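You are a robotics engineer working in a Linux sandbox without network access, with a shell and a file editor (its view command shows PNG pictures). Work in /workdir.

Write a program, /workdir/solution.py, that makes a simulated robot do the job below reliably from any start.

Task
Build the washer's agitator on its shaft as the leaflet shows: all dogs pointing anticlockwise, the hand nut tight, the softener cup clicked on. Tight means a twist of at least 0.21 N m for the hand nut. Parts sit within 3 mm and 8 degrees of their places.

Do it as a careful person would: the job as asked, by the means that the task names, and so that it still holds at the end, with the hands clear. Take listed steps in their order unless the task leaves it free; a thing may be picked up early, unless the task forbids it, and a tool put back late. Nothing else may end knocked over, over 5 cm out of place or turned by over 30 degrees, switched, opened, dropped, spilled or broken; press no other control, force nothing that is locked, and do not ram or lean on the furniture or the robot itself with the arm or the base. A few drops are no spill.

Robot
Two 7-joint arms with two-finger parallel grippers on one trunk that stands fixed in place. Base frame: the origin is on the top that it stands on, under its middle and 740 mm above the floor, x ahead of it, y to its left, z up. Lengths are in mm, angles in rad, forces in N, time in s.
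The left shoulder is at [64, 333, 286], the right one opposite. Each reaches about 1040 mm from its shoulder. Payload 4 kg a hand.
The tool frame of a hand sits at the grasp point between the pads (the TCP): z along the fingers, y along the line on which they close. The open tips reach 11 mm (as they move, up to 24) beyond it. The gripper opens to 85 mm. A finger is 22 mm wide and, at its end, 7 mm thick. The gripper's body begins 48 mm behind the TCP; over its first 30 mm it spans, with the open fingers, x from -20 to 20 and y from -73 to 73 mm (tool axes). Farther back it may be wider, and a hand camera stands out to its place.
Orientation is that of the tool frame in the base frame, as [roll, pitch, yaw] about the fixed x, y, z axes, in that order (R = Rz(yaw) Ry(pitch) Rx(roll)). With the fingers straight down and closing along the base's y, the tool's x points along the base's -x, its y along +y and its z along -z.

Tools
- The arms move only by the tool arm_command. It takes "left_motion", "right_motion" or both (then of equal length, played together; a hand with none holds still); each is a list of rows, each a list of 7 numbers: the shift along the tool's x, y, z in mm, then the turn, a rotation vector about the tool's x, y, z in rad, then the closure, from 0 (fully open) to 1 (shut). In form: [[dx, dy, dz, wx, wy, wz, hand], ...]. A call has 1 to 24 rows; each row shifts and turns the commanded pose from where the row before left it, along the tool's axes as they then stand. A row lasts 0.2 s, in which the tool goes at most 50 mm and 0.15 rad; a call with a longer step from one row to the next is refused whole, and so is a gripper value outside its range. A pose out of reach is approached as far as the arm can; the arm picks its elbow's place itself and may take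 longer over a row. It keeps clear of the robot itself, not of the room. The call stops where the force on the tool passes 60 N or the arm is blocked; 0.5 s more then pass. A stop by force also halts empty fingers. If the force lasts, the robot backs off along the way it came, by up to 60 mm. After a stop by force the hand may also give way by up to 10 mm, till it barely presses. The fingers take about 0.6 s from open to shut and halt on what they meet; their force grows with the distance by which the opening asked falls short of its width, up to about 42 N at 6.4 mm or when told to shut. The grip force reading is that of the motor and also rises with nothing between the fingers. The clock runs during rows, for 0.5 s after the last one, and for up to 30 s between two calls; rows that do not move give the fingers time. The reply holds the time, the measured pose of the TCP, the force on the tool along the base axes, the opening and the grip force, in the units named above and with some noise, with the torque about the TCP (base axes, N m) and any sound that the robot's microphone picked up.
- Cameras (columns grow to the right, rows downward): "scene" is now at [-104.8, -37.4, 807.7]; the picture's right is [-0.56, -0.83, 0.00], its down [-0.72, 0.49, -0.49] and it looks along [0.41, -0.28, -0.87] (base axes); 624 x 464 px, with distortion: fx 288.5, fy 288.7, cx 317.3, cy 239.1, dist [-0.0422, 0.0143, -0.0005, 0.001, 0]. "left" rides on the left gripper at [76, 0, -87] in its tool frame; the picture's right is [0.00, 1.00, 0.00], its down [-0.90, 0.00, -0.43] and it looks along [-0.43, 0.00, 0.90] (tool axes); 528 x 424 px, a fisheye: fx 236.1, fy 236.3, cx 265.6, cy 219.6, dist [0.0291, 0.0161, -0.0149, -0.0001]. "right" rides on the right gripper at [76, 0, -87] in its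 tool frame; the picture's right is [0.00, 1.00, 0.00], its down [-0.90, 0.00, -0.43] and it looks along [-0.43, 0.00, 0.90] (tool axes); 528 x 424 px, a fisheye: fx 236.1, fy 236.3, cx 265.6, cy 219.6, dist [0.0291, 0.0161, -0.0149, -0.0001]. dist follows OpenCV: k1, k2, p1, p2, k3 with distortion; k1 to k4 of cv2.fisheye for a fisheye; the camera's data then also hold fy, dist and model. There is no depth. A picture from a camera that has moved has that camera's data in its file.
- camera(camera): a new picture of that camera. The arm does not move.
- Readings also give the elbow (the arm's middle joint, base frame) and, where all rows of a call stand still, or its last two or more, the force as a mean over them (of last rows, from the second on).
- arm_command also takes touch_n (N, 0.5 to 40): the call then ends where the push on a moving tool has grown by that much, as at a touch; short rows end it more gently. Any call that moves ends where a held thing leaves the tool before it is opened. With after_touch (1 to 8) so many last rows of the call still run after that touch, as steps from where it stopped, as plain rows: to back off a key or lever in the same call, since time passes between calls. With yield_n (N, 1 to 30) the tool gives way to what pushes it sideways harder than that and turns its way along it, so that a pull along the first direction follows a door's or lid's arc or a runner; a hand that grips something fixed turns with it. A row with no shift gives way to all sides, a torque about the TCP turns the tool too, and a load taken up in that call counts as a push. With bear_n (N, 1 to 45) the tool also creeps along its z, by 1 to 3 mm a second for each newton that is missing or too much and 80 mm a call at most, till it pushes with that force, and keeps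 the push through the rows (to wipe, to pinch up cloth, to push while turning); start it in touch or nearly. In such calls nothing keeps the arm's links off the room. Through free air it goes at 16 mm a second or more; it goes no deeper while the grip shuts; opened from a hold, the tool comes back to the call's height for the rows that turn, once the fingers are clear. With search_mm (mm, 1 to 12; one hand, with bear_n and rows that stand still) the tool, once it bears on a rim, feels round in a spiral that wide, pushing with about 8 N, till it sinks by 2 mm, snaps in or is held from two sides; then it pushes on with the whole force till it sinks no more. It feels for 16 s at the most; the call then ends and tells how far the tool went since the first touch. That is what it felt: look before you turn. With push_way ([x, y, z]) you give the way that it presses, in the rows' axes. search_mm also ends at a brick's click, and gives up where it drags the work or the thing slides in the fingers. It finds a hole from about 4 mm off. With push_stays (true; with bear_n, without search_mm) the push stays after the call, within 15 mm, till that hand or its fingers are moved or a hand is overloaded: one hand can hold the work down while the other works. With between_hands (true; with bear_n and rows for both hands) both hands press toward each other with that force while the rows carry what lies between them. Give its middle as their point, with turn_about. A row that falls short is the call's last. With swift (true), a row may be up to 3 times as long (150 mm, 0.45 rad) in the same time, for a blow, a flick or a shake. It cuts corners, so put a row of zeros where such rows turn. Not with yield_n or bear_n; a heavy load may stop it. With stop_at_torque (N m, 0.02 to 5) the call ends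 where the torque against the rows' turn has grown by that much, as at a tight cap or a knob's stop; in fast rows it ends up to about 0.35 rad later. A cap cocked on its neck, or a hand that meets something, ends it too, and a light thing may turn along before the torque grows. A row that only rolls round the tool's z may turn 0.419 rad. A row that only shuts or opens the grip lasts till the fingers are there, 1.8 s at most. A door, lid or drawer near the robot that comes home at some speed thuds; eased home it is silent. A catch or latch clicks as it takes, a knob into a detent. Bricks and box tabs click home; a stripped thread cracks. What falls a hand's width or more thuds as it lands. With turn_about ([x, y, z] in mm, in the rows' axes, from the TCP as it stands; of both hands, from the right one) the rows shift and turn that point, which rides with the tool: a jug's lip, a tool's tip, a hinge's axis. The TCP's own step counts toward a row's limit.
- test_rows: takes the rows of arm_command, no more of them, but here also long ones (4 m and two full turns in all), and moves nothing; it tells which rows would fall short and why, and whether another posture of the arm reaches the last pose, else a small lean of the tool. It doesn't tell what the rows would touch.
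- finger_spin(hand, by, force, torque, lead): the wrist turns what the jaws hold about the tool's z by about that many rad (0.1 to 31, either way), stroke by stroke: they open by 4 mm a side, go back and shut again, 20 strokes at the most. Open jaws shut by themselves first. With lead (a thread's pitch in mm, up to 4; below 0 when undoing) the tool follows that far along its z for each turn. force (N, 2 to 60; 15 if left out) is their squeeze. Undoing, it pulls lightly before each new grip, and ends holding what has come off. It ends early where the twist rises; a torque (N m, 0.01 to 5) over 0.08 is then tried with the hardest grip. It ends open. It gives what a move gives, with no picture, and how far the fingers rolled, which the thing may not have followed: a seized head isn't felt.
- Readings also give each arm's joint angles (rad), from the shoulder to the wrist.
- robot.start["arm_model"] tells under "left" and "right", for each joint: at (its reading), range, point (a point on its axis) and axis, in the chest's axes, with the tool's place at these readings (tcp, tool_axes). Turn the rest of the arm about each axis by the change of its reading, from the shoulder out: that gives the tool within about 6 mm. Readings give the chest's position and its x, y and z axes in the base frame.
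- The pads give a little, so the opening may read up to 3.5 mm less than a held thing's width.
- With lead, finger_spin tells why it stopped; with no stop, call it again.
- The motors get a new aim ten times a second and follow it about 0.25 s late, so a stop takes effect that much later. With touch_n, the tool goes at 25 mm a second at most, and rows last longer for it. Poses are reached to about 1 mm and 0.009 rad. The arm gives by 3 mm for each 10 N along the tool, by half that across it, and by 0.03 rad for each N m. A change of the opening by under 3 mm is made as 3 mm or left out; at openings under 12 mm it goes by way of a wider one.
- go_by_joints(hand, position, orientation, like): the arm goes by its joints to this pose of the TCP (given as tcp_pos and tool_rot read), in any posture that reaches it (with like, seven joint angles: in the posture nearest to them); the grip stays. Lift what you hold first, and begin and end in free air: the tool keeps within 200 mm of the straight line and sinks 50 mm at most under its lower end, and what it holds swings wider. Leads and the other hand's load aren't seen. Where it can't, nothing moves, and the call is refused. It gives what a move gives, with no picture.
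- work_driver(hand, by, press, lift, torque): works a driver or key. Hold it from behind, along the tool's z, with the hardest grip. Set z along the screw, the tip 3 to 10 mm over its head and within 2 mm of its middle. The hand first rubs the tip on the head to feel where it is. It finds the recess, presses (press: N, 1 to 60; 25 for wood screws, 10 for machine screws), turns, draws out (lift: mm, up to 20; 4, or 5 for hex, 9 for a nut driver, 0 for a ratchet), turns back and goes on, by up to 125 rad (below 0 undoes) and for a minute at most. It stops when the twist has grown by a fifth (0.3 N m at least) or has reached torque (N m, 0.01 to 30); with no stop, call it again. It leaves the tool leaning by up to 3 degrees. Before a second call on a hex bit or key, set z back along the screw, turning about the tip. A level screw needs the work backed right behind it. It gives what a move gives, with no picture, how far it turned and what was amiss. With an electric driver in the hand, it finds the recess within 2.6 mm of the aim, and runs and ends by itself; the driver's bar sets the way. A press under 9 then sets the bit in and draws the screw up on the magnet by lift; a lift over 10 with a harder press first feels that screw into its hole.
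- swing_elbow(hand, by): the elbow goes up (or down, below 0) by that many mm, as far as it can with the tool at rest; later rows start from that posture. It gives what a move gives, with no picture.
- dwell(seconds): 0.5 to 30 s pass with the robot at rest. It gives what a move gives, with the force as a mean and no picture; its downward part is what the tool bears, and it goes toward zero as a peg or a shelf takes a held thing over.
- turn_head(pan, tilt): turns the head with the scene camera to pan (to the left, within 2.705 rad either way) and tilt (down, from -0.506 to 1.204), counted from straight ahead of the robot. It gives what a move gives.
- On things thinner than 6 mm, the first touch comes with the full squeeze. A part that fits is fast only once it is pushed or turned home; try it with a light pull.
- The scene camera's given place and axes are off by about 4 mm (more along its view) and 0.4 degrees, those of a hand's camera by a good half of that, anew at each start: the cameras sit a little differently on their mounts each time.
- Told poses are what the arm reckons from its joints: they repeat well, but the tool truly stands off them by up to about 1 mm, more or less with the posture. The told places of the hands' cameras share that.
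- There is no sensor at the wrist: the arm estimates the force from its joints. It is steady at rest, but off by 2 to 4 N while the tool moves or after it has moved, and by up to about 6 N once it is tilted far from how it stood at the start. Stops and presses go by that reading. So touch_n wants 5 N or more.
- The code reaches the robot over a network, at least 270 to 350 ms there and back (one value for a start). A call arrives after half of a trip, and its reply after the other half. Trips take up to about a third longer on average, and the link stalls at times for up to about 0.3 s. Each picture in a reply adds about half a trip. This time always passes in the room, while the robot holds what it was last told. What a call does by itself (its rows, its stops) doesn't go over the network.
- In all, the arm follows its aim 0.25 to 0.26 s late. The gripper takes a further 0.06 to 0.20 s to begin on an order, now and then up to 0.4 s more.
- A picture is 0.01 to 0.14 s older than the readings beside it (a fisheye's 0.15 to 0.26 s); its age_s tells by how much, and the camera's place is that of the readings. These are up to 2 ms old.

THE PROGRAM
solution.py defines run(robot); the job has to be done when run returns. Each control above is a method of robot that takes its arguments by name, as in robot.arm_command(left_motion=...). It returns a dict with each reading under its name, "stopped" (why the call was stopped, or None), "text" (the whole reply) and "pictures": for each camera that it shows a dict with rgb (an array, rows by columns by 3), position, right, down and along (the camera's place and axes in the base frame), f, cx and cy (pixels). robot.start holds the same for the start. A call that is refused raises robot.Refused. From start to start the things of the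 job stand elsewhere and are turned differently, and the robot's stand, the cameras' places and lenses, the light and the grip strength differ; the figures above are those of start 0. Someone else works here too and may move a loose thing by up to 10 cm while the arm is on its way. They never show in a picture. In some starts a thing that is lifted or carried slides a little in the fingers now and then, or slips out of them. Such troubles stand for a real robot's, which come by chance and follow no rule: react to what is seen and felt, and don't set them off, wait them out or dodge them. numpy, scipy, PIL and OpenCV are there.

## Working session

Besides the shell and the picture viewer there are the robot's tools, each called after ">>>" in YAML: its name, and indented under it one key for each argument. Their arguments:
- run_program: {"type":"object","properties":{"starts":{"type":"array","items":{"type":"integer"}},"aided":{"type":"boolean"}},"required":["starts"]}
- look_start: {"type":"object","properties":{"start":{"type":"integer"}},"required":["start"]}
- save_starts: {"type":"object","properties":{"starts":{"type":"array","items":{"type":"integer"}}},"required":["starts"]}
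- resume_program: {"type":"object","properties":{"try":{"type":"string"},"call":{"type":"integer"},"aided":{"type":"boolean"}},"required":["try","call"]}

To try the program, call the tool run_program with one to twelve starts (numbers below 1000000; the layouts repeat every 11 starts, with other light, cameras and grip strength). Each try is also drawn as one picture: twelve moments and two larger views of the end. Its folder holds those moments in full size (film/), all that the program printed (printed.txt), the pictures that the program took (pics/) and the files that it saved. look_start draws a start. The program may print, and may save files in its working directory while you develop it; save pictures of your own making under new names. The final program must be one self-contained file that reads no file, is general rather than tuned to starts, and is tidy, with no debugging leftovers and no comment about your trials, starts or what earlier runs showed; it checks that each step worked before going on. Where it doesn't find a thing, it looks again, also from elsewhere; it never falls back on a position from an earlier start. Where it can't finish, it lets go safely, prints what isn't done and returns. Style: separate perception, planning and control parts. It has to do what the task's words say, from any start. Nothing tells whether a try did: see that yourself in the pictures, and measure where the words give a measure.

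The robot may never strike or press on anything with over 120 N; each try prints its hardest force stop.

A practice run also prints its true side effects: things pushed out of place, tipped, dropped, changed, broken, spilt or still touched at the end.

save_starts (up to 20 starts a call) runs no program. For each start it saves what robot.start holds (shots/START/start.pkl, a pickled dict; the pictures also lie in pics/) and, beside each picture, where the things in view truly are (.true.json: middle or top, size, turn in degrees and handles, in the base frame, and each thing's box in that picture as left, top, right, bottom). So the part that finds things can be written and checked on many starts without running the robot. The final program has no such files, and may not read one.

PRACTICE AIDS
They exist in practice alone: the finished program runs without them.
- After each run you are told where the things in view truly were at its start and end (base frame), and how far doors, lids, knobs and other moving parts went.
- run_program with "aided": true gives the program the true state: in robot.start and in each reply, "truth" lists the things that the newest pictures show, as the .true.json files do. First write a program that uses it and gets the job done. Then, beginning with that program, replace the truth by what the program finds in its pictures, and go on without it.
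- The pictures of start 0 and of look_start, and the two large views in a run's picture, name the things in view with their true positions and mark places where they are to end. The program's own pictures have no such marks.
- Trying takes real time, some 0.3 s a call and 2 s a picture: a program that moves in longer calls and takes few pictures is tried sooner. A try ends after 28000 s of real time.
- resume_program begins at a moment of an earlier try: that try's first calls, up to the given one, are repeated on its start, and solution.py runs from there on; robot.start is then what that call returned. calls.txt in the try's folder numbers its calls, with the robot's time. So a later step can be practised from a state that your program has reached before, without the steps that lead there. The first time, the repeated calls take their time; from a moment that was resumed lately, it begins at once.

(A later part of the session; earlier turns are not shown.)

```bash
cd /workdir; cat src/3_perception.py
```

```text
# ======================================================================================================
# Perception
# ======================================================================================================

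TABLE_AREA = (-30, 560, -900, 600)     # x and y limits of the search for parts
MAP_STEP = 2.5
EDGE_CONTRAST = 5.0


class Lens:
    """A fisheye camera's pose and its mapping of points to pixels."""

    def __init__(self, picture, pose):
        self.picture, self.pose = picture, pose
        self.eye = pose[:3, 3]

    def project(self, points):
        picture = self.picture
        x, y, z = np.moveaxis((points - self.eye) @ self.pose[:3, :3], -1, 0)
        off_axis = np.maximum(np.hypot(x, y), 1e-9)
        angle = np.arctan2(off_axis, z)
        k, a2 = picture["dist"], np.minimum(angle, 1.2) ** 2
        scale = angle * (1 + a2 * (k[0] + a2 * (k[1] + a2 * (k[2] + a2 * k[3])))) / off_axis
        return np.stack([picture["cx"] + picture["f"] * x * scale, picture["cy"] + picture["fy"] * y * scale], -1)

    def remounted(self, change):
        return Lens(self.picture, self.pose @ pose_of(change[:3], change[3:6]))


def sample(image, pixels):
    pixels = pixels.astype(np.float32)
    return cv2.remap(image, pixels[..., 0], pixels[..., 1], cv2.INTER_LINEAR)


def table_grid(z, step=MAP_STEP):
    x, y = np.meshgrid(np.arange(*TABLE_AREA[:2], step), np.arange(*TABLE_AREA[2:], step))
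    return np.stack([x, y, np.full_like(x, z)], -1).astype(np.float32)


class View:
    """One picture, with the lens that took it and the pixels in which the hand is not in the way."""

    def __init__(self, picture, tool, mount, width, gains=None):
        self.lens, self.tool = Lens(picture, tool @ mount), tool
        raw = np.asarray(picture["rgb"], np.float32)
        self.free = np.zeros(raw.shape[:2], np.uint8)
        self.free[4:-4, 4:-4] = 1
        rows, columns = np.indices(self.free.shape)
        self.free[np.hypot(columns - picture["cx"], rows - picture["cy"]) > 1.1 * picture["f"]] = 0
        self.free &= 1 - self.covered([apply(tool, block) for block in hand_blocks(width)], 2)
        self.gains = gains
        if gains is None:
            grey = self.table_colour(raw)
            self.gains = grey.mean() / grey
        self.rgb = raw * self.gains.astype(np.float32)

    def covered(self, blocks, margin=0):
        """Mask of the pixels that show any of the convex blocks."""
        mask = np.zeros_like(self.free)
        shares = np.linspace(0, 1, 7)[:, None, None]
        for corners in blocks:
            ends = np.roll(corners, len(corners) // 2, axis=0)
            pixels = self.lens.project(corners + shares * (ends - corners)).reshape(-1, 2)
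            cv2.fillConvexPoly(mask, cv2.convexHull(pixels.round().astype(np.int32)), 1)
        return cv2.dilate(mask, np.ones((2 * margin + 1,) * 2, np.uint8))

    def table_colour(self, rgb):
        """The commonest near-grey colour where the table top lies."""
        grid = table_grid(0, 10.0)
        pixels = self.lens.project(grid[(grid[..., 0] > -100) & (grid[..., 0] < 380)])[None]
        colours = np.log(sample(rgb, pixels)[sample(self.free, pixels) > 0] + 4)
        grey = np.full(3, np.median(colours[:, 1]))
        for window in (0.2, 0.12, 0.07, 0.05):
            off = colours - grey
            near = (np.abs(off[:, ::2] - off[:, 1:2]).max(1) < window) & (np.abs(off[:, 1]) < 0.2 + 2 * window)
            if near.sum() > 20:
                grey = np.median(colours[near], 0)
        return np.exp(grey)

    def colour_maps(self):
        """How much each pixel looks like each colour, from 0 to 1."""
        logs = np.log((cv2.GaussianBlur(self.rgb, (0, 0), 0.7) + 4) / self.table_colour(self.rgb))
        light = logs[..., 1].astype(np.float32)
        red, blue = logs[..., 0] - light, logs[..., 2] - light
        warmth = red - blue
        level = np.clip(light * 80 + 128, 0, 255).astype(np.uint8)
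        around = (cv2.medianBlur(level, 2 * int(30 * 240 / max(self.lens.eye[2], 150)) + 11) - 128.0) / 80

        def rise(value, start, end):
            return np.clip((value - start) / (end - start), 0, 1).astype(np.float32)

        plain = rise(np.abs(warmth - 0.05), 0.33, 0.2) * rise(np.abs(red + blue), 0.45, 0.3)
        plate = rise(warmth, -0.12, -0.26)
        return {"orange": rise(warmth, 0.2, 0.5) * rise(red, 0.13, 0.28),
                "green": rise(-red - blue, 0.25, 0.55) * rise(red, -0.05, -0.2),
                "blue": rise(warmth, -0.3, -0.55),
                "plate": plate,
                "tan": rise(warmth, 0.08, 0.2) * rise(light, 0.0, 0.18) * rise(red, 0.3, 0.2),
                "white": plain * rise(light, 0.02, 0.25),
                "dark": plain * rise(light - np.minimum(around, 0.1), -0.08, -0.35),
                "top": np.maximum(rise(np.abs(warmth), 0.2, 0.12) * rise(np.abs(light + 0.15), 0.6, 0.4), plate)}


class Trace:
    """The edges of a shape that a view can see at a pose: their pixels and outward normals."""

    def __init__(self, view, shape, pose, lens=None, blockers=()):
        lens = lens or view.lens
        seen = shape.seen_from(apply(inverse(pose), lens.eye))
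        for solid, place in blockers:
            to_solid = inverse(place)
            seen = seen[~solid.crossed(apply(to_solid, lens.eye), apply(to_solid @ pose, shape.points[seen]))[1]]
        self.possible = max(len(seen), 1)
        if len(seen):
            seen = seen[sample(view.free, lens.project(apply(pose, shape.points[seen]))[None])[0] > 0]
        self.view, self.points, self.contrast, self.rule = view, shape.points[seen], shape.contrast[seen], shape.rule[seen]
        self.pixels = lens.project(apply(pose, self.points))
        along = lens.project(apply(pose, self.points + 0.2 * shape.tangents[seen])) - self.pixels
        outward = lens.project(apply(pose, self.points + 0.2 * shape.outward[seen])) - self.pixels
        self.along = along / np.maximum(np.linalg.norm(along, axis=1, keepdims=True), 1e-9)
        self.normals = self.along[:, ::-1] * (1, -1)
        self.normals *= np.sign((self.normals * outward).sum(1))[:, None]

    def __len__(self):
        return len(self.points)

    def steps(self, pixels, half=1.0):
        """The expected kind of contrast across each edge, at several pixels for each."""
        across = half * self.normals[:, None]
        change = sample(self.view.rgb, pixels - across) - sample(self.view.rgb, pixels + across)
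        return np.einsum("nsk,nk->ns", change, self.contrast)

    def match(self, span):
        """Each edge's distance along its normal to the step in the picture; nan where there is none."""
        if not len(self):
            return np.zeros(0)
        offsets = np.arange(-span - 0.5, span + 0.51, 0.25)
        line = self.pixels[:, None] + offsets[:, None] * self.normals[:, None]
        steps = sum(self.steps(line + k * self.along[:, None]) for k in (-0.8, 0, 0.8)) / 3
        steps = cv2.GaussianBlur(steps, (9, 1), 1.5, borderType=cv2.BORDER_REPLICATE)
        before, here, after = steps[:, :-2], steps[:, 1:-1], steps[:, 2:]
        peaks = (here >= before) & (here > after) & (here > EDGE_CONTRAST)
        best = np.argmax(peaks * here * np.exp(-0.5 * (offsets[1:-1] / span) ** 2), axis=1)
        pick = np.arange(len(best)), best
        fine = 0.125 * (after - before)[pick] / np.maximum((2 * here - before - after)[pick], 1e-6)
        return np.where(peaks[pick], offsets[best + 1] + fine, np.nan)

    def support(self, within=0.9):
        """The share of the edges that the picture shows where they should be."""
        return float((np.abs(self.match(2.0)) < within).sum() / max(len(self), 0.5 * self.possible))

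    def evidence(self):
        """The count of the edges that are found, each less for being off, less those that are not."""
        offsets = np.nan_to_num(self.match(2.0), nan=2.0)
        return float((2 * np.exp(-(offsets / 0.8) ** 2) - 0.7).sum())


def align(layout, spreads, spans=(4, 2.5, 1.5), blockers=()):
    """The parameters with which layout(parameters), a list of (view, lens, shape, pose), fits the pictures.

    spreads are the parameters' likely sizes; one of zero is held.
    """
    spreads = np.array(spreads, float)
    loose = np.flatnonzero(spreads)
    values = np.zeros(len(spreads))
    for span in spans:
        targets = []
        for view, lens, shape, pose in layout(values):
            trace = Trace(view, shape, pose, lens, blockers)
            offsets = trace.match(span)
            found = ~np.isnan(offsets)
            pixels = trace.pixels + offsets[:, None] * trace.normals
            targets.append((trace.points[found], pixels[found], trace.normals[found]))

        def misses(trial):
            return np.concatenate([((lens.project(apply(pose, points)) - pixels) * normals).sum(1)
                                   for (_, lens, _, pose), (points, pixels, normals) in zip(layout(trial), targets)])

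        miss = misses(values)
        slopes = np.stack([(misses(values + 0.01 * spreads * (np.arange(len(values)) == i)) - miss) * 100
                           for i in loose], 1)
        so_far, step = values[loose] / spreads[loose], np.zeros(len(loose))
        for scale in np.geomspace(span / 2, max(0.3, span / 6), 6):
            weighted = slopes.T / (1 + ((miss + slopes @ step) / scale) ** 2)
            step = np.linalg.solve(weighted @ slopes + np.eye(len(loose)), -weighted @ miss - so_far)
        values[loose] += step * spreads[loose]
    return values


def refine(view, shape, pose, spreads, about=None, spans=(4, 2.5, 1.5), blockers=()):
    """The pose near the given one that fits the view, and its support."""
    about = pose_of(pose[:3, 3]) if about is None else about
    change = align(lambda values: [(view, view.lens, shape, nudged(pose, values, about))], spreads, spans, blockers)
    pose = nudged(pose, change, about)
    return pose, Trace(view, shape, pose, blockers=blockers).support()


def scan(view, shape, poses, reach, blockers=()):
    """Tries each pose at level shifts up to reach; gives (score, pose) for each, the best first."""
    results = []
    for pose in poses:
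        trace = Trace(view, shape, pose, blockers=blockers)
        if len(trace) < 8:
            continue
        places = apply(pose, trace.points)
        per_mm = np.stack([view.lens.project(places + axis) - trace.pixels for axis in np.eye(3)[:2]], 1)
        count = int(np.clip(reach * np.abs(per_mm).max((1, 2)).mean() / 1.3, 2, 14))
        shifts = (np.indices((2 * count + 1,) * 2).reshape(2, -1).T - count) * reach / count
        steps = trace.steps(trace.pixels[:, None] + shifts @ per_mm, 1.5)
        scores = np.tanh(np.maximum(steps, -5) / 25).sum(0) / max(len(trace), 0.5 * trace.possible)
        results.append((float(scores.max()), shifted(pose, (*shifts[scores.argmax()], 0))))
    return sorted(results, key=lambda result: -result[0])


def yaw_choices(part):
    return {0: [0.0], 4: np.arange(10) * TURN / 40, 1: np.arange(24) * TURN / 24}[part.symmetry]


def level_spreads(part, shift):
    return shift, shift, 0, 0, 0, 0.2 if part.symmetry else 0


def locate(view, part, middle, reach):
    """The part standing on the table with its middle within reach of the given place, or None."""
    poses = [upright(*middle[:2], 0, yaw) @ pose_of(-part.middle * (1, 1, 0)) for yaw in yaw_choices(part)]
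    things = [Thing(part, *refine(view, part.shape, pose, level_spreads(part, 5), spans=(3, 2, 1.5)))
              for _, pose in scan(view, part.shape, poses, reach)[:2]]
    return max(things, key=lambda thing: thing.merit, default=None)


def spots(view, colour, ground, usable, spot, count):
    """Places on the table where a spot of the colour lies on bare top, the clearest first."""
    inner, outer, z = spot
    grid = table_grid(z, MAP_STEP * (2 if outer > 45 else 1))
    step = grid[0, 1, 0] - grid[0, 0, 0]
    pixels = view.lens.project(grid)
    sight = view.lens.eye - grid
    usable = sample(usable.astype(np.float32), pixels) * (sight[..., 2] > 0.55 * np.linalg.norm(sight, axis=-1))
    size = int((1.3 * outer + 18) / step)
    distance = np.hypot(*(np.indices((2 * size + 1,) * 2) - size)) * step
    inside, outside = (distance >= inner) & (distance <= outer), (distance > 1.15 * outer + 8) & (distance < size * step)
    outside |= distance < inner - 10

    def mean(image, where):
        kernel = where.astype(np.float32) / where.sum()
        return cv2.filter2D(image * usable, -1, kernel) / np.maximum(cv2.filter2D(usable, -1, kernel), 0.6)

    colour = sample(colour, pixels)
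    score = (mean(colour, inside) - mean(colour, outside)) * (mean(sample(ground, pixels), outside) > 0.25)
    found = []
    while len(found) < count and score.max() > 0.22:
        row, column = np.unravel_index(score.argmax(), score.shape)
        found.append(grid[row, column].astype(float))
        cv2.circle(score, (int(column), int(row)), int(max(outer, 18) / step), 0, -1)
    return found


def colour_share(view, colour, thing):
    """How much of the colour the picture has just inside the thing's outline."""
    trace = Trace(view, thing.part.shape, thing.pose)
    inside = (trace.pixels - trace.normals)[trace.contrast @ thing.part.shape.contrast[0] > 0.9]
    return float(sample(colour, inside[None]).mean()) if len(inside) else 0.0


def find_parts(view, wanted, known_blocks):
    """The loose parts of the wanted kinds that the view shows; known_blocks are left out of the search."""
    maps = view.colour_maps()
    usable = view.free & (1 - view.covered(known_blocks, 1))
    found = []
    for part in sorted(set(wanted), key=lambda part: -part.height * part.radius):
        count, mine = wanted.count(part), []
        for middle in spots(view, maps[part.colour], maps["top"], usable, part.spot, count + 4):
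            thing = locate(view, part, middle, 6 + 0.3 * part.height)
            if thing and thing.merit > part.least_merit and colour_share(view, maps[part.colour], thing) > 0.3:
                mine.append(thing)
        for thing in sorted(mine, key=lambda thing: -thing.merit):
            if count and not any(thing.overlaps(other) for other in found):
                found.append(thing)
                usable = usable & (1 - view.covered(thing.blocks()))
                count -= 1
    return found


def find_plate(view):
    """The pose of the plate under the shaft and its support, or None."""
    maps = view.colour_maps()
    results = []
    for middle in spots(view, maps["plate"], maps["top"], view.free, (0, PLATE_HALF, PLATE_TOP), 2):
        poses = [upright(*middle[:2], 0, yaw) for yaw in np.arange(-45, 45, 3) * DEG]
        for _, pose in scan(view, PLATE, poses, 30)[:1]:
            results.append(refine(view, PLATE, pose, (8, 8, 0, 0, 0, 0.05), spans=(6, 4, 2)))
    return max(results, key=lambda result: result[1], default=None)


def calibrate(views, plate):
    """From views of the plate and down the shaft: the camera's error on its mount and the shaft's pose."""
    plate_about = pose_of(plate[:3, 3])

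    def layout(values, with_shaft):
        place = nudged(plate, (*values[6:8], 0, 0, 0, values[8]), plate_about)
        items = [(view, view.lens.remounted(values), PLATE, place) for view in views]
        return items + [(view, lens, SHAFT, shifted(place, (*values[9:11], 0))) for view, lens, _, _ in items
                        if with_shaft and apart(lens.pose, place) < 90]

    spreads = (3, 3, 4, 0.006, 0.006, 0.006, 5, 5, 0.02)
    rough = np.r_[align(lambda values: layout(values, False), spreads, (6, 4, 2.5)), 0, 0]
    values = rough + align(lambda values: layout(rough + values, True), (*spreads, 1.5, 1.5), (3, 2, 1.5))
    items = layout(values, True)
    support = np.median([Trace(view, shape, pose, lens).support() for view, lens, shape, pose in items])
    return pose_of(values[:3], values[3:6]), items[-1][3], float(support)


def fit_on_table(view, thing, reach):
    """A closer fit of a part that should stand near where it was seen, or None if it does not."""
    part = thing.part
    fits = [Thing(part, *refine(view, part.shape, thing.pose, level_spreads(part, 3)))]
    if fits[0].merit < 0.85:
        fits.append(locate(view, part, thing.middle, reach))
    best = max(filter(None, fits), key=lambda fit: fit.merit)
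    return best if best.merit > 0.5 else None


def fit_in_hand(view, part, grip):
    """The grip of a held part that has plainly slid down or turned between the pads, or else None."""
    held = view.tool @ grip
    spreads = 0.4, 0.4, 2, 0, 0, 0.12 if part.symmetry else 0
    fits = [refine(view, part.shape, raised(held, -drop), spreads, spans=(3, 2, 1.5)) for drop in range(0, 13, 3)]
    pose, support = max(fits, key=lambda fit: fit[1])
    moved = held[2, 3] - pose[2, 3] > 2.5 or np.linalg.norm(turn_between(held, pose)) > 3 * DEG
    if moved and support > max(0.45, Trace(view, part.shape, held).support() + 0.1):
        return inverse(view.tool) @ pose
    return None


def fit_on_shaft(view, part, seats, mounted):
    """The part as it sits at one of its seats or has stuck above it, or None."""
    blockers = [(solid, thing.pose) for thing in mounted if thing.part is not AUGER
                for solid in thing.part.shape.solids]
    turns = np.arange(-45, 45, 10) * DEG if part.symmetry else [0]
    poses = [seat @ upright(0, 0, height, turn) for seat in seats for turn in turns
             for height in np.arange(0, part.entry - part.seat + 3, 3.0)]
    spreads = 0.7, 0.7, 2, 0, 0, 0.1 if part.symmetry else 0
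    shape = part.face or part.shape
    fits = [Thing(part, *refine(view, shape, pose, spreads, spans=(3, 2, 1.5), blockers=blockers))
            for pose in [*seats, *(pose for _, pose in scan(view, shape, poses, 1.0, blockers)[:3])]]
    colour = view.colour_maps()[part.colour]
    fits = [fit for fit in fits if fit.merit > 0.55 and colour_share(view, colour, fit) > 0.12]
    return max(fits, key=lambda fit: fit.merit - 0.002 * fit.pose[2, 3], default=None)


def colour_heart(views, part, place, known):
    """The point near a place that has the part's colour in all views and is in no known thing, or None."""
    step = max(4.0, part.radius / 5)
    across, heights = np.arange(-70, 71, step), np.arange(0, SHAFT_TOP, step)
    grid = np.stack(np.meshgrid(place[0] + across, place[1] + across, heights, indexing="ij"), -1)
    points = grid.reshape(len(across), -1, 3)
    colour = np.min([sample(view.colour_maps()[part.colour] * view.free, view.lens.project(points))
                     for view in views], 0).ravel()
    for thing in known:
        for solid in thing.part.bulk if thing.part.colour == part.colour else ():
            colour[solid.gaps(apply(inverse(thing.pose), points.reshape(-1, 3))) < 8] = 0
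    colour = ndimage.gaussian_filter(colour.reshape(grid.shape[:3]), 0.4 * part.radius / step, mode="constant")
    return grid[np.unravel_index(colour.argmax(), colour.shape)] if colour.max() > 0.04 else None


def meeting_point(eyes, points):
    """The point nearest to the lines from each eye through its point."""
    ways = [(point - eye) / np.linalg.norm(point - eye) for eye, point in zip(eyes, points)]
    across = [1.001 * np.eye(3) - np.outer(way, way) for way in ways]
    return np.linalg.solve(sum(across), sum(each @ point for each, point in zip(across, points)))


def sweep_attitudes(views, part, heart):
    """Poses of the part near a point, any way up, that agree with the views; the best first."""
    guesses = []
    for tip in np.arange(0, {DOG: 360, RING: 91}.get(part, 181), 30) * DEG:
        for yaw in np.arange(0, 360, 15) * DEG if part.symmetry or abs(math.sin(tip)) > 0.1 else [0]:
            pose = upright(*heart, yaw) @ pose_of(rotvec=(0, tip, 0)) @ pose_of(-part.middle)
            found = [(view.lens.eye, *best) for view in views
                     for best in scan(view, part.shape, [pose], 4 + 0.3 * part.radius)]
            if len(found) > 1:
                eyes, scores, poses = zip(*found)
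                middle = meeting_point(eyes, [apply(each, part.middle) for each in poses])
                guesses.append((sum(scores), shifted(pose, middle - heart)))
    return [pose for _, pose in sorted(guesses, key=lambda guess: -guess[0])]


def laid_flat(thing):
    """The nearest pose in which the thing would rest on the table or on the plate."""
    faces = thing.part.resting_faces @ thing.pose[:3, :3].T
    face = faces[faces[:, 2].argmin()]
    turn = np.cross(UP, face) / np.sinc(math.acos(min(-face[2], 1)) / math.pi)
    pose = nudged(thing.pose, (0, 0, 0, *turn), pose_of(thing.middle))
    bottom = Thing(thing.part, pose).bottom
    return raised(pose, PLATE_TOP * (bottom > PLATE_TOP / 2) - bottom)


def fit_in_views(views, part, pose, spreads):
    """The evidence for the best fit of the part near a pose, and that fit."""
    about = pose_of(apply(pose, part.middle))
    change = align(lambda values: [(view, view.lens, part.shape, nudged(pose, values, about)) for view in views],
                   spreads, (3, 2, 1.5))
    pose = nudged(pose, change, about)
    traces = [Trace(view, part.shape, pose) for view in views]
    return sum(trace.evidence() for trace in traces), Thing(part, pose, np.median([t.support() for t in traces]))


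def find_fallen(views, part, place, others, guesses=()):
    """The part near a place, whichever way up it lies, or None. To rest flat counts as likelier than to lean."""
    heart = colour_heart(views, part, place, others)
    if heart is None:
        return None
    fits = []
    for pose in [*guesses, *sweep_attitudes(views, part, heart)[:20]]:
        evidence, leaning = fit_in_views(views, part, pose, (3, 3, 3, 0.2, 0.2, 0.2))
        flat = Thing(part, laid_flat(leaning))
        fits.append(fit_in_views(views, part, flat.pose, (3, 3, 0, 0, 0, 0.2)))
        if np.abs(np.vstack(flat.blocks()) - np.vstack(leaning.blocks())).max() > 4:
            fits.append((0.75 * evidence, leaning))
    fits = [fit for fit in fits if fit[0] > 20 * len(views) and fit[1].bottom > -5 and fit[1].merit > 0.55]
    FITS[:] = sorted(fits, key=lambda fit: -fit[0])
    return max(fits, key=lambda fit: fit[0], default=(0, None))[1]


FITS = []


class Bench:
    """What is known of the table: the shaft, the loose parts and the mounted ones."""

    def __init__(self):
        self.shaft = None
        self.loose, self.mounted = [], []
        self.places_seen = []

    @property
    def due(self):
        return list(LEAFLET_ORDER[len(self.mounted):])

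    @property
    def missing(self):
        return [part for part in set(self.due) if len(self.known(part)) < self.due.count(part)]

    @property
    def table(self):
        """Points that are known to lie on the table."""
        return np.vstack([apply(self.shaft, PLATE.points), *self.places_seen])

    def pins(self):
        return [self.shaft @ upright(0, 0, 0, k * TURN / 4) @ pose_of((PIN_CIRCLE, 0, 0)) for k in range(4)]

    def free_pins(self):
        return [pin for pin in self.pins() if all(apart(pin, thing.pose) > 10 for thing in self.mounted)]

    def forget(self, thing):
        self.loose = [other for other in self.loose if other is not thing]

    def standing_blocks(self):
        blocks = ROBOT_BLOCKS + [apply(self.shaft, cylinder(9, 0, SHAFT_TOP, 8).corners)]
        return blocks + [block for thing in self.mounted for block in thing.blocks()]

    def blocks(self, but=None):
        plate = apply(self.shaft, Prism(square(PLATE_HALF), 0, PLATE_TOP).corners)
        loose = [block for thing in self.loose if thing is not but for block in thing.blocks()]
        return self.standing_blocks() + [plate] + loose

    def in_sight(self, view, thing):
        """Whether nothing known stands between the camera and the thing's place."""
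        trace = Trace(view, thing.part.shape, thing.pose)
        if len(trace) < 0.7 * trace.possible:
            return False
        hidden = view.covered([block for block in self.blocks(but=thing) if block[:, 2].max() > PLATE_TOP])
        return sample(hidden, trace.pixels[None]).mean() < 0.3

    def known(self, part):
        return [thing for thing in self.loose if thing.part is part]

    def colour_spots(self, view, part):
        """Places at which the view shows the part's colour on nothing that is known."""
        maps = view.colour_maps()
        blocks = self.standing_blocks() + [block for thing in self.loose for block in thing.blocks()]
        found = spots(view, maps[part.colour], maps["top"], view.free & (1 - view.covered(blocks, 1)), part.spot, 6)
        table = cv2.convexHull(self.table[:, :2].astype(np.float32))
        return [place for place in found if cv2.pointPolygonTest(table, tuple(place[:2]), True) > -120][:2]

    def examine(self, views, part, place):
        """Puts what close views show of a part at a place instead of what was known; gives the part or None."""
        known = [thing for thing in self.known(part) if np.hypot(*(thing.middle - place)[:2]) < 20]
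        if len(views) < 2:
            return known[0] if known else None
        self.loose = [thing for thing in self.loose if thing not in known]
        thing = find_fallen(views, part, place, self.loose + self.mounted, [thing.pose for thing in known])
        if thing:
            self.loose = [other for other in self.loose
                          if other.part.colour != part.colour or not other.overlaps(thing)] + [thing]
        return thing

    def update(self, view):
        """Takes in the loose parts that the view shows and forgets those that have gone."""
        sightings = find_parts(view, self.due, self.standing_blocks())
        for thing in [thing for thing in self.loose if self.in_sight(view, thing)]:
            fit = fit_on_table(view, thing, 10)
            if fit is None:
                self.loose.remove(thing)
            elif fit.merit > thing.part.least_merit:
                sightings.append(fit)
        for thing in sightings:
            thing.seen_from = float(np.linalg.norm(thing.middle - view.lens.eye))
            rivals = [other for other in self.loose if thing.overlaps(other)]
            if all(thing.credit > other.credit for other in rivals):
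                self.loose = [other for other in self.loose if other not in rivals] + [thing]
                self.places_seen += [thing.middle] * (thing.merit > 0.8)
```

```bash
cd /workdir; cat dev/lib.py dev/ed.py; ls runs | tail -20; cat dev/x_tip.py
```

```text
import glob, json, pickle, sys, time
for _f in sorted(glob.glob('/workdir/src/[0-9]*.py')): exec(compile(open(_f).read(),_f,'exec'))
def save(p,rgb): cv2.imwrite(p,np.ascontiguousarray(np.clip(rgb,0,255).astype(np.uint8)[:,:,::-1]))
def grid(ims,cols):
    ims=list(ims)
    while len(ims)%cols: ims.append(ims[0]*0)
    return np.vstack([np.hstack(ims[i:i+cols]) for i in range(0,len(ims),cols)])
def loadpic(png):
    p=json.load(open(png[:-4]+'.json')); p['rgb']=cv2.imread(png)[:,:,::-1].copy(); return p
MOUNT=pose_from_axes((76,0,-87),[(0,1,0),(-.9026,0,-.4305),(-.4305,0,.9026)])
def loadview(png,width=85,mount=np.zeros(6),gains=None):
    p=loadpic(png); tool=None
    if p['model']=='fisheye': tool=pose_from_axes(p['position'],[p[a] for a in ('right','down','along')])@inverse(MOUNT)
    return View(p,mount,gains,tool,width)
ER=np.array([.99,.14,.9,.0034,.002,.004])
NAMES={'vaned base':BASE,'thrust ring':RING,'spiral auger':AUGER,'drive cam':CAM,'agitator dog':DOG,'dog retainer':RETAINER,'hand nut':NUT,'softener cup':CUP}
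def truth(s):
    T={}
    for c in ('scene','left','right'):
        for t in json.load(open(f'/workdir/shots/{s%11}/pics/000_{c}.true.json'))['things']:
            if t['name'] in NAMES: T[(t['name'],tuple(t['centre']))]=t
    return list(T.values())
def draw(view,items,size=400,blockers=(),full=False):
    trs=[Trace(view,sh,p,blockers=blockers) for sh,p in items]
    allp=np.vstack([t.pixels for t in trs]+[np.zeros((0,2))])
    if full or not len(allp): c0=np.array(view.free.shape[::-1])/2; half=c0[0]
    else: c0=(allp.min(0)+allp.max(0))/2; half=max(15,np.abs(allp-c0).max()*1.25)
    k=size/2/half; M=np.array([[k,0,size/2-k*c0[0]],[0,k,size/2-k*c0[1]]])
    src=np.clip(view.rgb,0,255).astype(np.uint8); src[view.free==0]=(src[view.free==0]*.7+[30,0,30]).astype(np.uint8)
    im=cv2.warpAffine(src,M,(size,size),flags=cv2.INTER_CUBIC)
    for t in trs:
        o=t.match(2.)
        for p,d in zip(t.pixels,o): cv2.circle(im,tuple((((p-c0)*k+size/2)*16).astype(int)),18,(0,255,0) if abs(d)<.9 else (255,0,0),-1,16,4)
    return im
def runviews(run,mount=np.zeros(6)):
    fs=[f for f in sorted(glob.glob(f'/workdir/runs/{run}/pics/*_right.png'),key=lambda f:int(f.split('/')[-1].split('_')[0])) if '/000_' not in f]
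    return fs,loadview(fs[0]).gains
def looks(run):
    out=[]
    with open(f'/workdir/runs/{run}/looks.pkl','rb') as f:
        while True:
            try: out.append(pickle.load(f))
            except EOFError: break
    fs=[f for f in sorted(glob.glob(f'/workdir/runs/{run}/pics/*.png'),key=lambda f:int(f.split('/')[-1].split('_')[0])) if '/000_' not in f]
    for L,f in zip(out,fs[len(fs)-len(out):]): L['file']=f
    return out
def lookview(run,L,mount=None):
    p=loadpic(L['file'])
    return View(p,L['tool'],L['mount'] if mount is None else mount,L['width'],L['gains'])
def at(run,call): return lookview(run,[L for L in looks(run) if L['call']==call][0])
def startview(s,side):
    st=pickle.load(open(f'/workdir/shots/{s}/start.pkl','rb')); p=st['pictures'][side]
    told=pose_from_axes(p['position'],[p[a] for a in ('right','down','along')])
    return View(p,told@inverse(MOUNT),MOUNT,85)
def truepose(q):
    part=NAMES[q['name']]; return upright(*q['centre'][:2],q['foot_top_z'][0],q['yaw']*DEG)@pose_of(-part.middle*(1,1,0))
def events(run,kinds):
    LL={L['call']:L for L in looks(run)}; last=None
    for l in open(f'/workdir/runs/{run}/trace.txt').read().split('\n'):
        if l.startswith('    look'): last=LL[int(l.split()[1])]
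        if l.startswith(kinds): yield l,last
def shaft_of(run):
    import re
    l=[l for l in open(f'/workdir/runs/{run}/trace.txt') if l.startswith('calib')][0]; n=[float(x) for x in re.findall(r'-?\d+\.?\d*',l)]
    return upright(n[3],n[4],0,n[5]*DEG)
RUNS=lambda pat:[d.split('/')[-1] for d in sorted(glob.glob('/workdir/runs/'+pat))]
def sub(f,a,b):
    f='/workdir/src/'+[x for x in __import__('os').listdir('/workdir/src') if x.startswith(str(f))][0]
    s=open(f).read(); assert s.count(a)==1,(f,a,s.count(a)); open(f,'w').write(s.replace(a,b))
def between(f,a,b,new):
    f='/workdir/src/'+[x for x in __import__('os').listdir('/workdir/src') if x.startswith(str(f))][0]
    s=open(f).read(); i=s.index(a); j=s.index(b,i) if b else len(s); open(f,'w').write(s[:i]+new+s[j:])
028_start50
028_start51
028_start52
028_start53
028_start54
029_start54
030_start50
031_start50
032_start45
032_start51
032_start53
033_start44
033_start50
033_start51
034_start44
034_start50
034_start51
035_start44
035_start50
035_start51
def lay(job, thing, pinch, sense, pick_lean, place_lean):
    """dev: tips a standing or lying part over by a controlled amount; gives the pose it was let go in"""
    global righting_lean
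    part = thing.part; arm = job.builder
    hs = list(pinch_headings(thing, pinch))
    b = arm.linkage.bearing(thing.middle)
    heading = hs[sense] if len(hs) == 2 else min(hs, key=lambda h: abs(wrap(h - b)))
    tool = tool_down(apply(thing.pose, pinch.point), heading, pick_lean * DEG) @ pose_of((0, 0, 5 - finger_reach(pinch.width)))
    if arm.linkage.posture(tool) is None or arm.linkage.overhead(tool) is None or clearance(apply(tool, hand_points(pinch.width + 10)), [Obstacle(x) for x in job.bench.blocks(but=thing)]) < 2: return None
    g = Grasp(thing, BUILDER, tool, pinch, pinch.width + 10, 0, False)
    job.leave_shaft(); arm.travel(arm.linkage.overhead(tool)); arm.go(raised(tool, 60))
    job.pick(g)
    old = righting_lean; righting_lean = lambda grip, pinch, lean: (place_lean * DEG, 0)
    try: job.set_down()
    finally: righting_lean = old
    return job.bench.loose[-1]
_add = Job.add
LAID = set()
def add(job, part):
    arm = job.builder
    if part in (DOG, NUT) and part not in LAID:
        LAID.add(part)
        for k, t in enumerate(job.bench.known(part)):
            try:
                job.leave_shaft(); job.builder.travel(tool_down(t.middle + UP * 250, arm.linkage.bearing(t.middle))); arm.go(raised(arm.aim, -110)); v = arm.look(); arm.go(raised(arm.aim, 110))
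                f = fit_on_table(v, t, 10)
                if not f: continue
                t.pose = f.pose
                n = lay(job, t, t.part.pinches[1 if t.part is DOG else 0], k % 2, 20, -67)
                note("LAID", n and (n.middle.round(1), n.pose[2, :3].round(2)))
            except (Setback, Impossible) as s:
                note("SETBACK", s); job.recover()
        job.upset.add(part)
        note("LAYING DONE")
    _add(job, part)
Job.add = add
```

```bash
cd /workdir; grep -v '^    ' runs/035_start50/trace.txt | tail -90 | cut -c1-200
```

```text
lowered dog [ 0.4  0.  -0.5] 182.5 True
confirm dog [ 0.2  0.  -0.1] 0.1 1.0
examined dog [290.0, -500.0, 5.0] 3 (array([ 295.4, -501. ,    6.8]), array([-0.96, -0.1 ,  0.26]), np.float64(0.69), [85])
approach dog right [ 291.1 -500.3   22.6] 173 0 18 109.4 False
close-up (array([ 295.4, -501. ,    5.3]), array([-0.99, -0.17, -0.  ]), np.float64(0.58)) [(131, [-1.0, -0.2, -0.0]), (121, [1.0, -0.3, 0.0])]
set down [363. -49.  25.] [-67, 89]
carry [59, 59, 59, 59, 59, 59, 59, 59, 59, 59, 59, 59, 59, 59, 59, 59, 59, 59, 59, 59, 59, 59, 59, 59, 59, 59, 59, 59, 59, 59, 59, 59, 59, 59, 59, 59, 59, 59, 59, 59, 59, 59, 59, 59, 59, 59, 59]
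examined dog [188.0, -35.0, 5.0] 3 (array([189.7, -32.9,   5.3]), array([-0.99, -0.17, -0.  ]), np.float64(0.62), [117])
approach dog right [188.8 -40.3  24.3] -97 10 18 107.5 False
close-up (array([190.2, -32.8,   4.7]), array([ 0.97, -0.25,  0.  ]), np.float64(0.76)) [(123, [1.0, -0.3, 0.0]), (123, [-1.0, -0.2, 0.0])]
set down [ 248. -556.   22.] [-67, 23]
carry [63, 63, 61, 61, 61, 61, 61, 61, 61, 61, 61, 61, 61, 61, 61, 61, 61, 61, 61, 61, 61, 61, 61, 61, 61, 61, 61, 61, 61, 61, 61, 61, 61, 61, 61, 61, 61, 61, 61, 61, 61, 61, 61, 61, 61, 61, 61, 61]
SETBACK the part slipped out of the fingers
examined dog [324.0, -190.0, 0.0] 3 (array([ 390.6, -172.2,    5.3]), array([-0.99, -0.17, -0.  ]), np.float64(0.57), [97])
approach dog right [ 389.7 -182.7   25. ] -95 30 18 102.0 False
close-up (array([ 390.7, -171.8,    5.3]), array([-0.99, -0.17,  0.  ]), np.float64(0.69)) [(131, [-1.0, -0.2, 0.0]), (130, [1.0, -0.3, -0.0])]
set down [ 380. -340.   20.] [-67, 59]
carry [62, 63, 64, 65, 67, 85, 85, 85, 68, 69, 69, 70, 70, 70]
examined dog [284.0, -15.0, 9.0] 3 (array([284.6, -15. ,   4.7]), array([ 0.97, -0.25,  0.  ]), np.float64(0.64), [128])
approach dog right [289.4 -20.5  23.7] -47 10 27.5 49.7 False
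close-up (array([284.5, -14.9,   4.7]), array([ 0.97, -0.25,  0.  ]), np.float64(0.68)) [(160, [1.0, -0.3, 0.0]), (91, [-1.0, -0.1, -0.2])]
set down [ 395. -262.   21.] [-67, 13]
carry [60, 61, 61, 61, 61, 61, 61, 61, 84, 84, 84, 84, 84, 74, 62, 62, 63, 63, 63, 63]
examined dog [347.0, -38.0, 17.0] 3 (array([343.8, -34.9,   5.3]), array([-0.99, -0.17, -0.  ]), np.float64(0.66), [131])
approach dog right [337.8 -30.5  24.3] 143 10 18 106.3 False
close-up (array([343.7, -35. ,   4.7]), array([ 0.97, -0.25, -0.  ]), np.float64(0.73)) [(179, [1.0, -0.3, -0.0]), (174, [-1.0, -0.2, -0.0])]
set down [361.   5.  23.] [-67, 13]
carry [61, 62, 62, 62, 62, 63, 63, 63, 63, 64, 64, 64]
examined dog [370.0, -360.0, 17.0] 3 (array([ 372.5, -354.4,    7.2]), array([-0.93,  0.34,  0.11]), np.float64(0.65), [82])
approach dog right [ 376.3 -356.    21.2] -28 0 27.5 43.8 False
close-up (array([ 372. , -354.1,    4.7]), array([ 0.97, -0.25,  0.  ]), np.float64(0.64)) [(156, [1.0, -0.3, 0.0]), (95, [-1.0, -0.0, -0.1])]
set down [208. -40.  22.] [-67, 13]
carry [60, 60, 61, 61, 61, 61, 61, 61, 61, 61, 61, 61, 61, 62, 62, 62, 62, 62, 62, 62, 62, 62, 62, 62, 62, 63, 63, 63, 63, 63, 63]
examined dog [390.0, -280.0, 9.0] 3 (array([ 390.5, -276.7,    9. ]), array([-0.,  0.,  1.]), np.float64(0.82), [179])
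approach dog right [ 397.8 -276.7   34.5] 0 0 13 0.2 True
grip dog [-5.30e-01 -3.00e-02  3.49e+01] -89.7 0.98 moved [-0.52  0.33]
carry [70, 70, 70, 70, 94, 102, 102, 175, 175, 207, 217, 231, 241, 251, 271, 271]
recheck (array([-0.2,  0. ,  0.2]), array([-0., -0., -5.]))
lowered dog [ 0.5  0.5 -0.2] 182.8 True
confirm dog [ 0.1 -0.2 -0.6] 5.4 1.0
SETBACK the dog is not seen in its seat
confirm dog [ 0.8  0.1 -0.1] 5.5 1.0
take again dog [ 0.   0.  -0.1] 5.5
SETBACK the fingers met something on the way to the dog
confirm dog [ 0.6 -0.1 -0.2] 5.2 1.0
take again dog [ 0.   0.  -0.2] 5.2
SETBACK the fingers met something on the way to the dog
confirm dog [ 0.9 -0.  -0.2] 4.9 1.0
take again dog [ 0.   0.  -0.2] 4.9
SETBACK the fingers met something on the way to the dog
confirm dog [ 0.6 -0.1 -0.2] 4.9 1.0
take again dog [ 0.   0.  -0.2] 4.9
SETBACK the fingers met something on the way to the dog
confirm dog [0.7 0.1 0. ] 4.9 1.0
take again dog [0. 0. 0.] 4.9
lowered dog [ 0.5  0.4 -0.1] 182.9 True
confirm dog [ 0.4  1.4 -1.6] -4.6 0.98
SETBACK the dog is not seen in its seat
confirm dog [ 1.2  1.3 -0.3] -4.7 1.0
take again dog [ 0.   0.  -0.3] -4.7
lowered dog [ 0.5  0.5 -0.4] 182.6 True
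confirm dog [ 0.3  0.3 -1.6] -4.3 0.98
SETBACK the dog is not seen in its seat
confirm dog [ 1.3  0.3 -0.2] -4.8 1.0
take again dog [ 0.   0.  -0.2] -4.8
SETBACK the fingers met something on the way to the dog
confirm dog [ 1.3  0.7 -0.3] -5.1 1.0
take again dog [ 0.   0.  -0.3] -5.1
SETBACK the fingers met something on the way to the dog
confirm dog [ 1.3  0.5 -0.5] -5.2 1.0
take again dog [ 0.   0.  -0.5] -5.2
SETBACK the fingers met something on the way to the dog
confirm dog [ 1.6  0.7 -0.3] -5.0 1.0
take again dog [ 0.   0.  -0.3] -5.0
SETBACK the fingers met something on the way to the dog
confirm dog [ 1.2  0.7 -0.3] -4.9 1.0
take again dog [ 0.   0.  -0.3] -4.9
SETBACK the fingers met something on the way to the dog
confirm dog [ 1.3  0.2 -0.1] -4.9 1.0
take again dog [ 0.   0.  -0.1] -4.9
SETBACK the fingers met something on the way to the dog
confirm dog [ 1.3  0.6 -0.4] -5.2 1.0
take again dog [ 0.   0.  -0.4] -5.2
SETBACK the fingers met something on the way to the dog
confirm dog [ 1.4  0.7 -0.2] -5.0 1.0
take again dog [ 0.   0.  -0.2] -5.0
SETBACK the fingers met something on the way to the dog
confirm dog [ 1.2  0.6 -0.3] -5.1 1.0
take again dog [ 0.   0.  -0.3] -5.1
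SETBACK the fingers met something on the way to the dog
```

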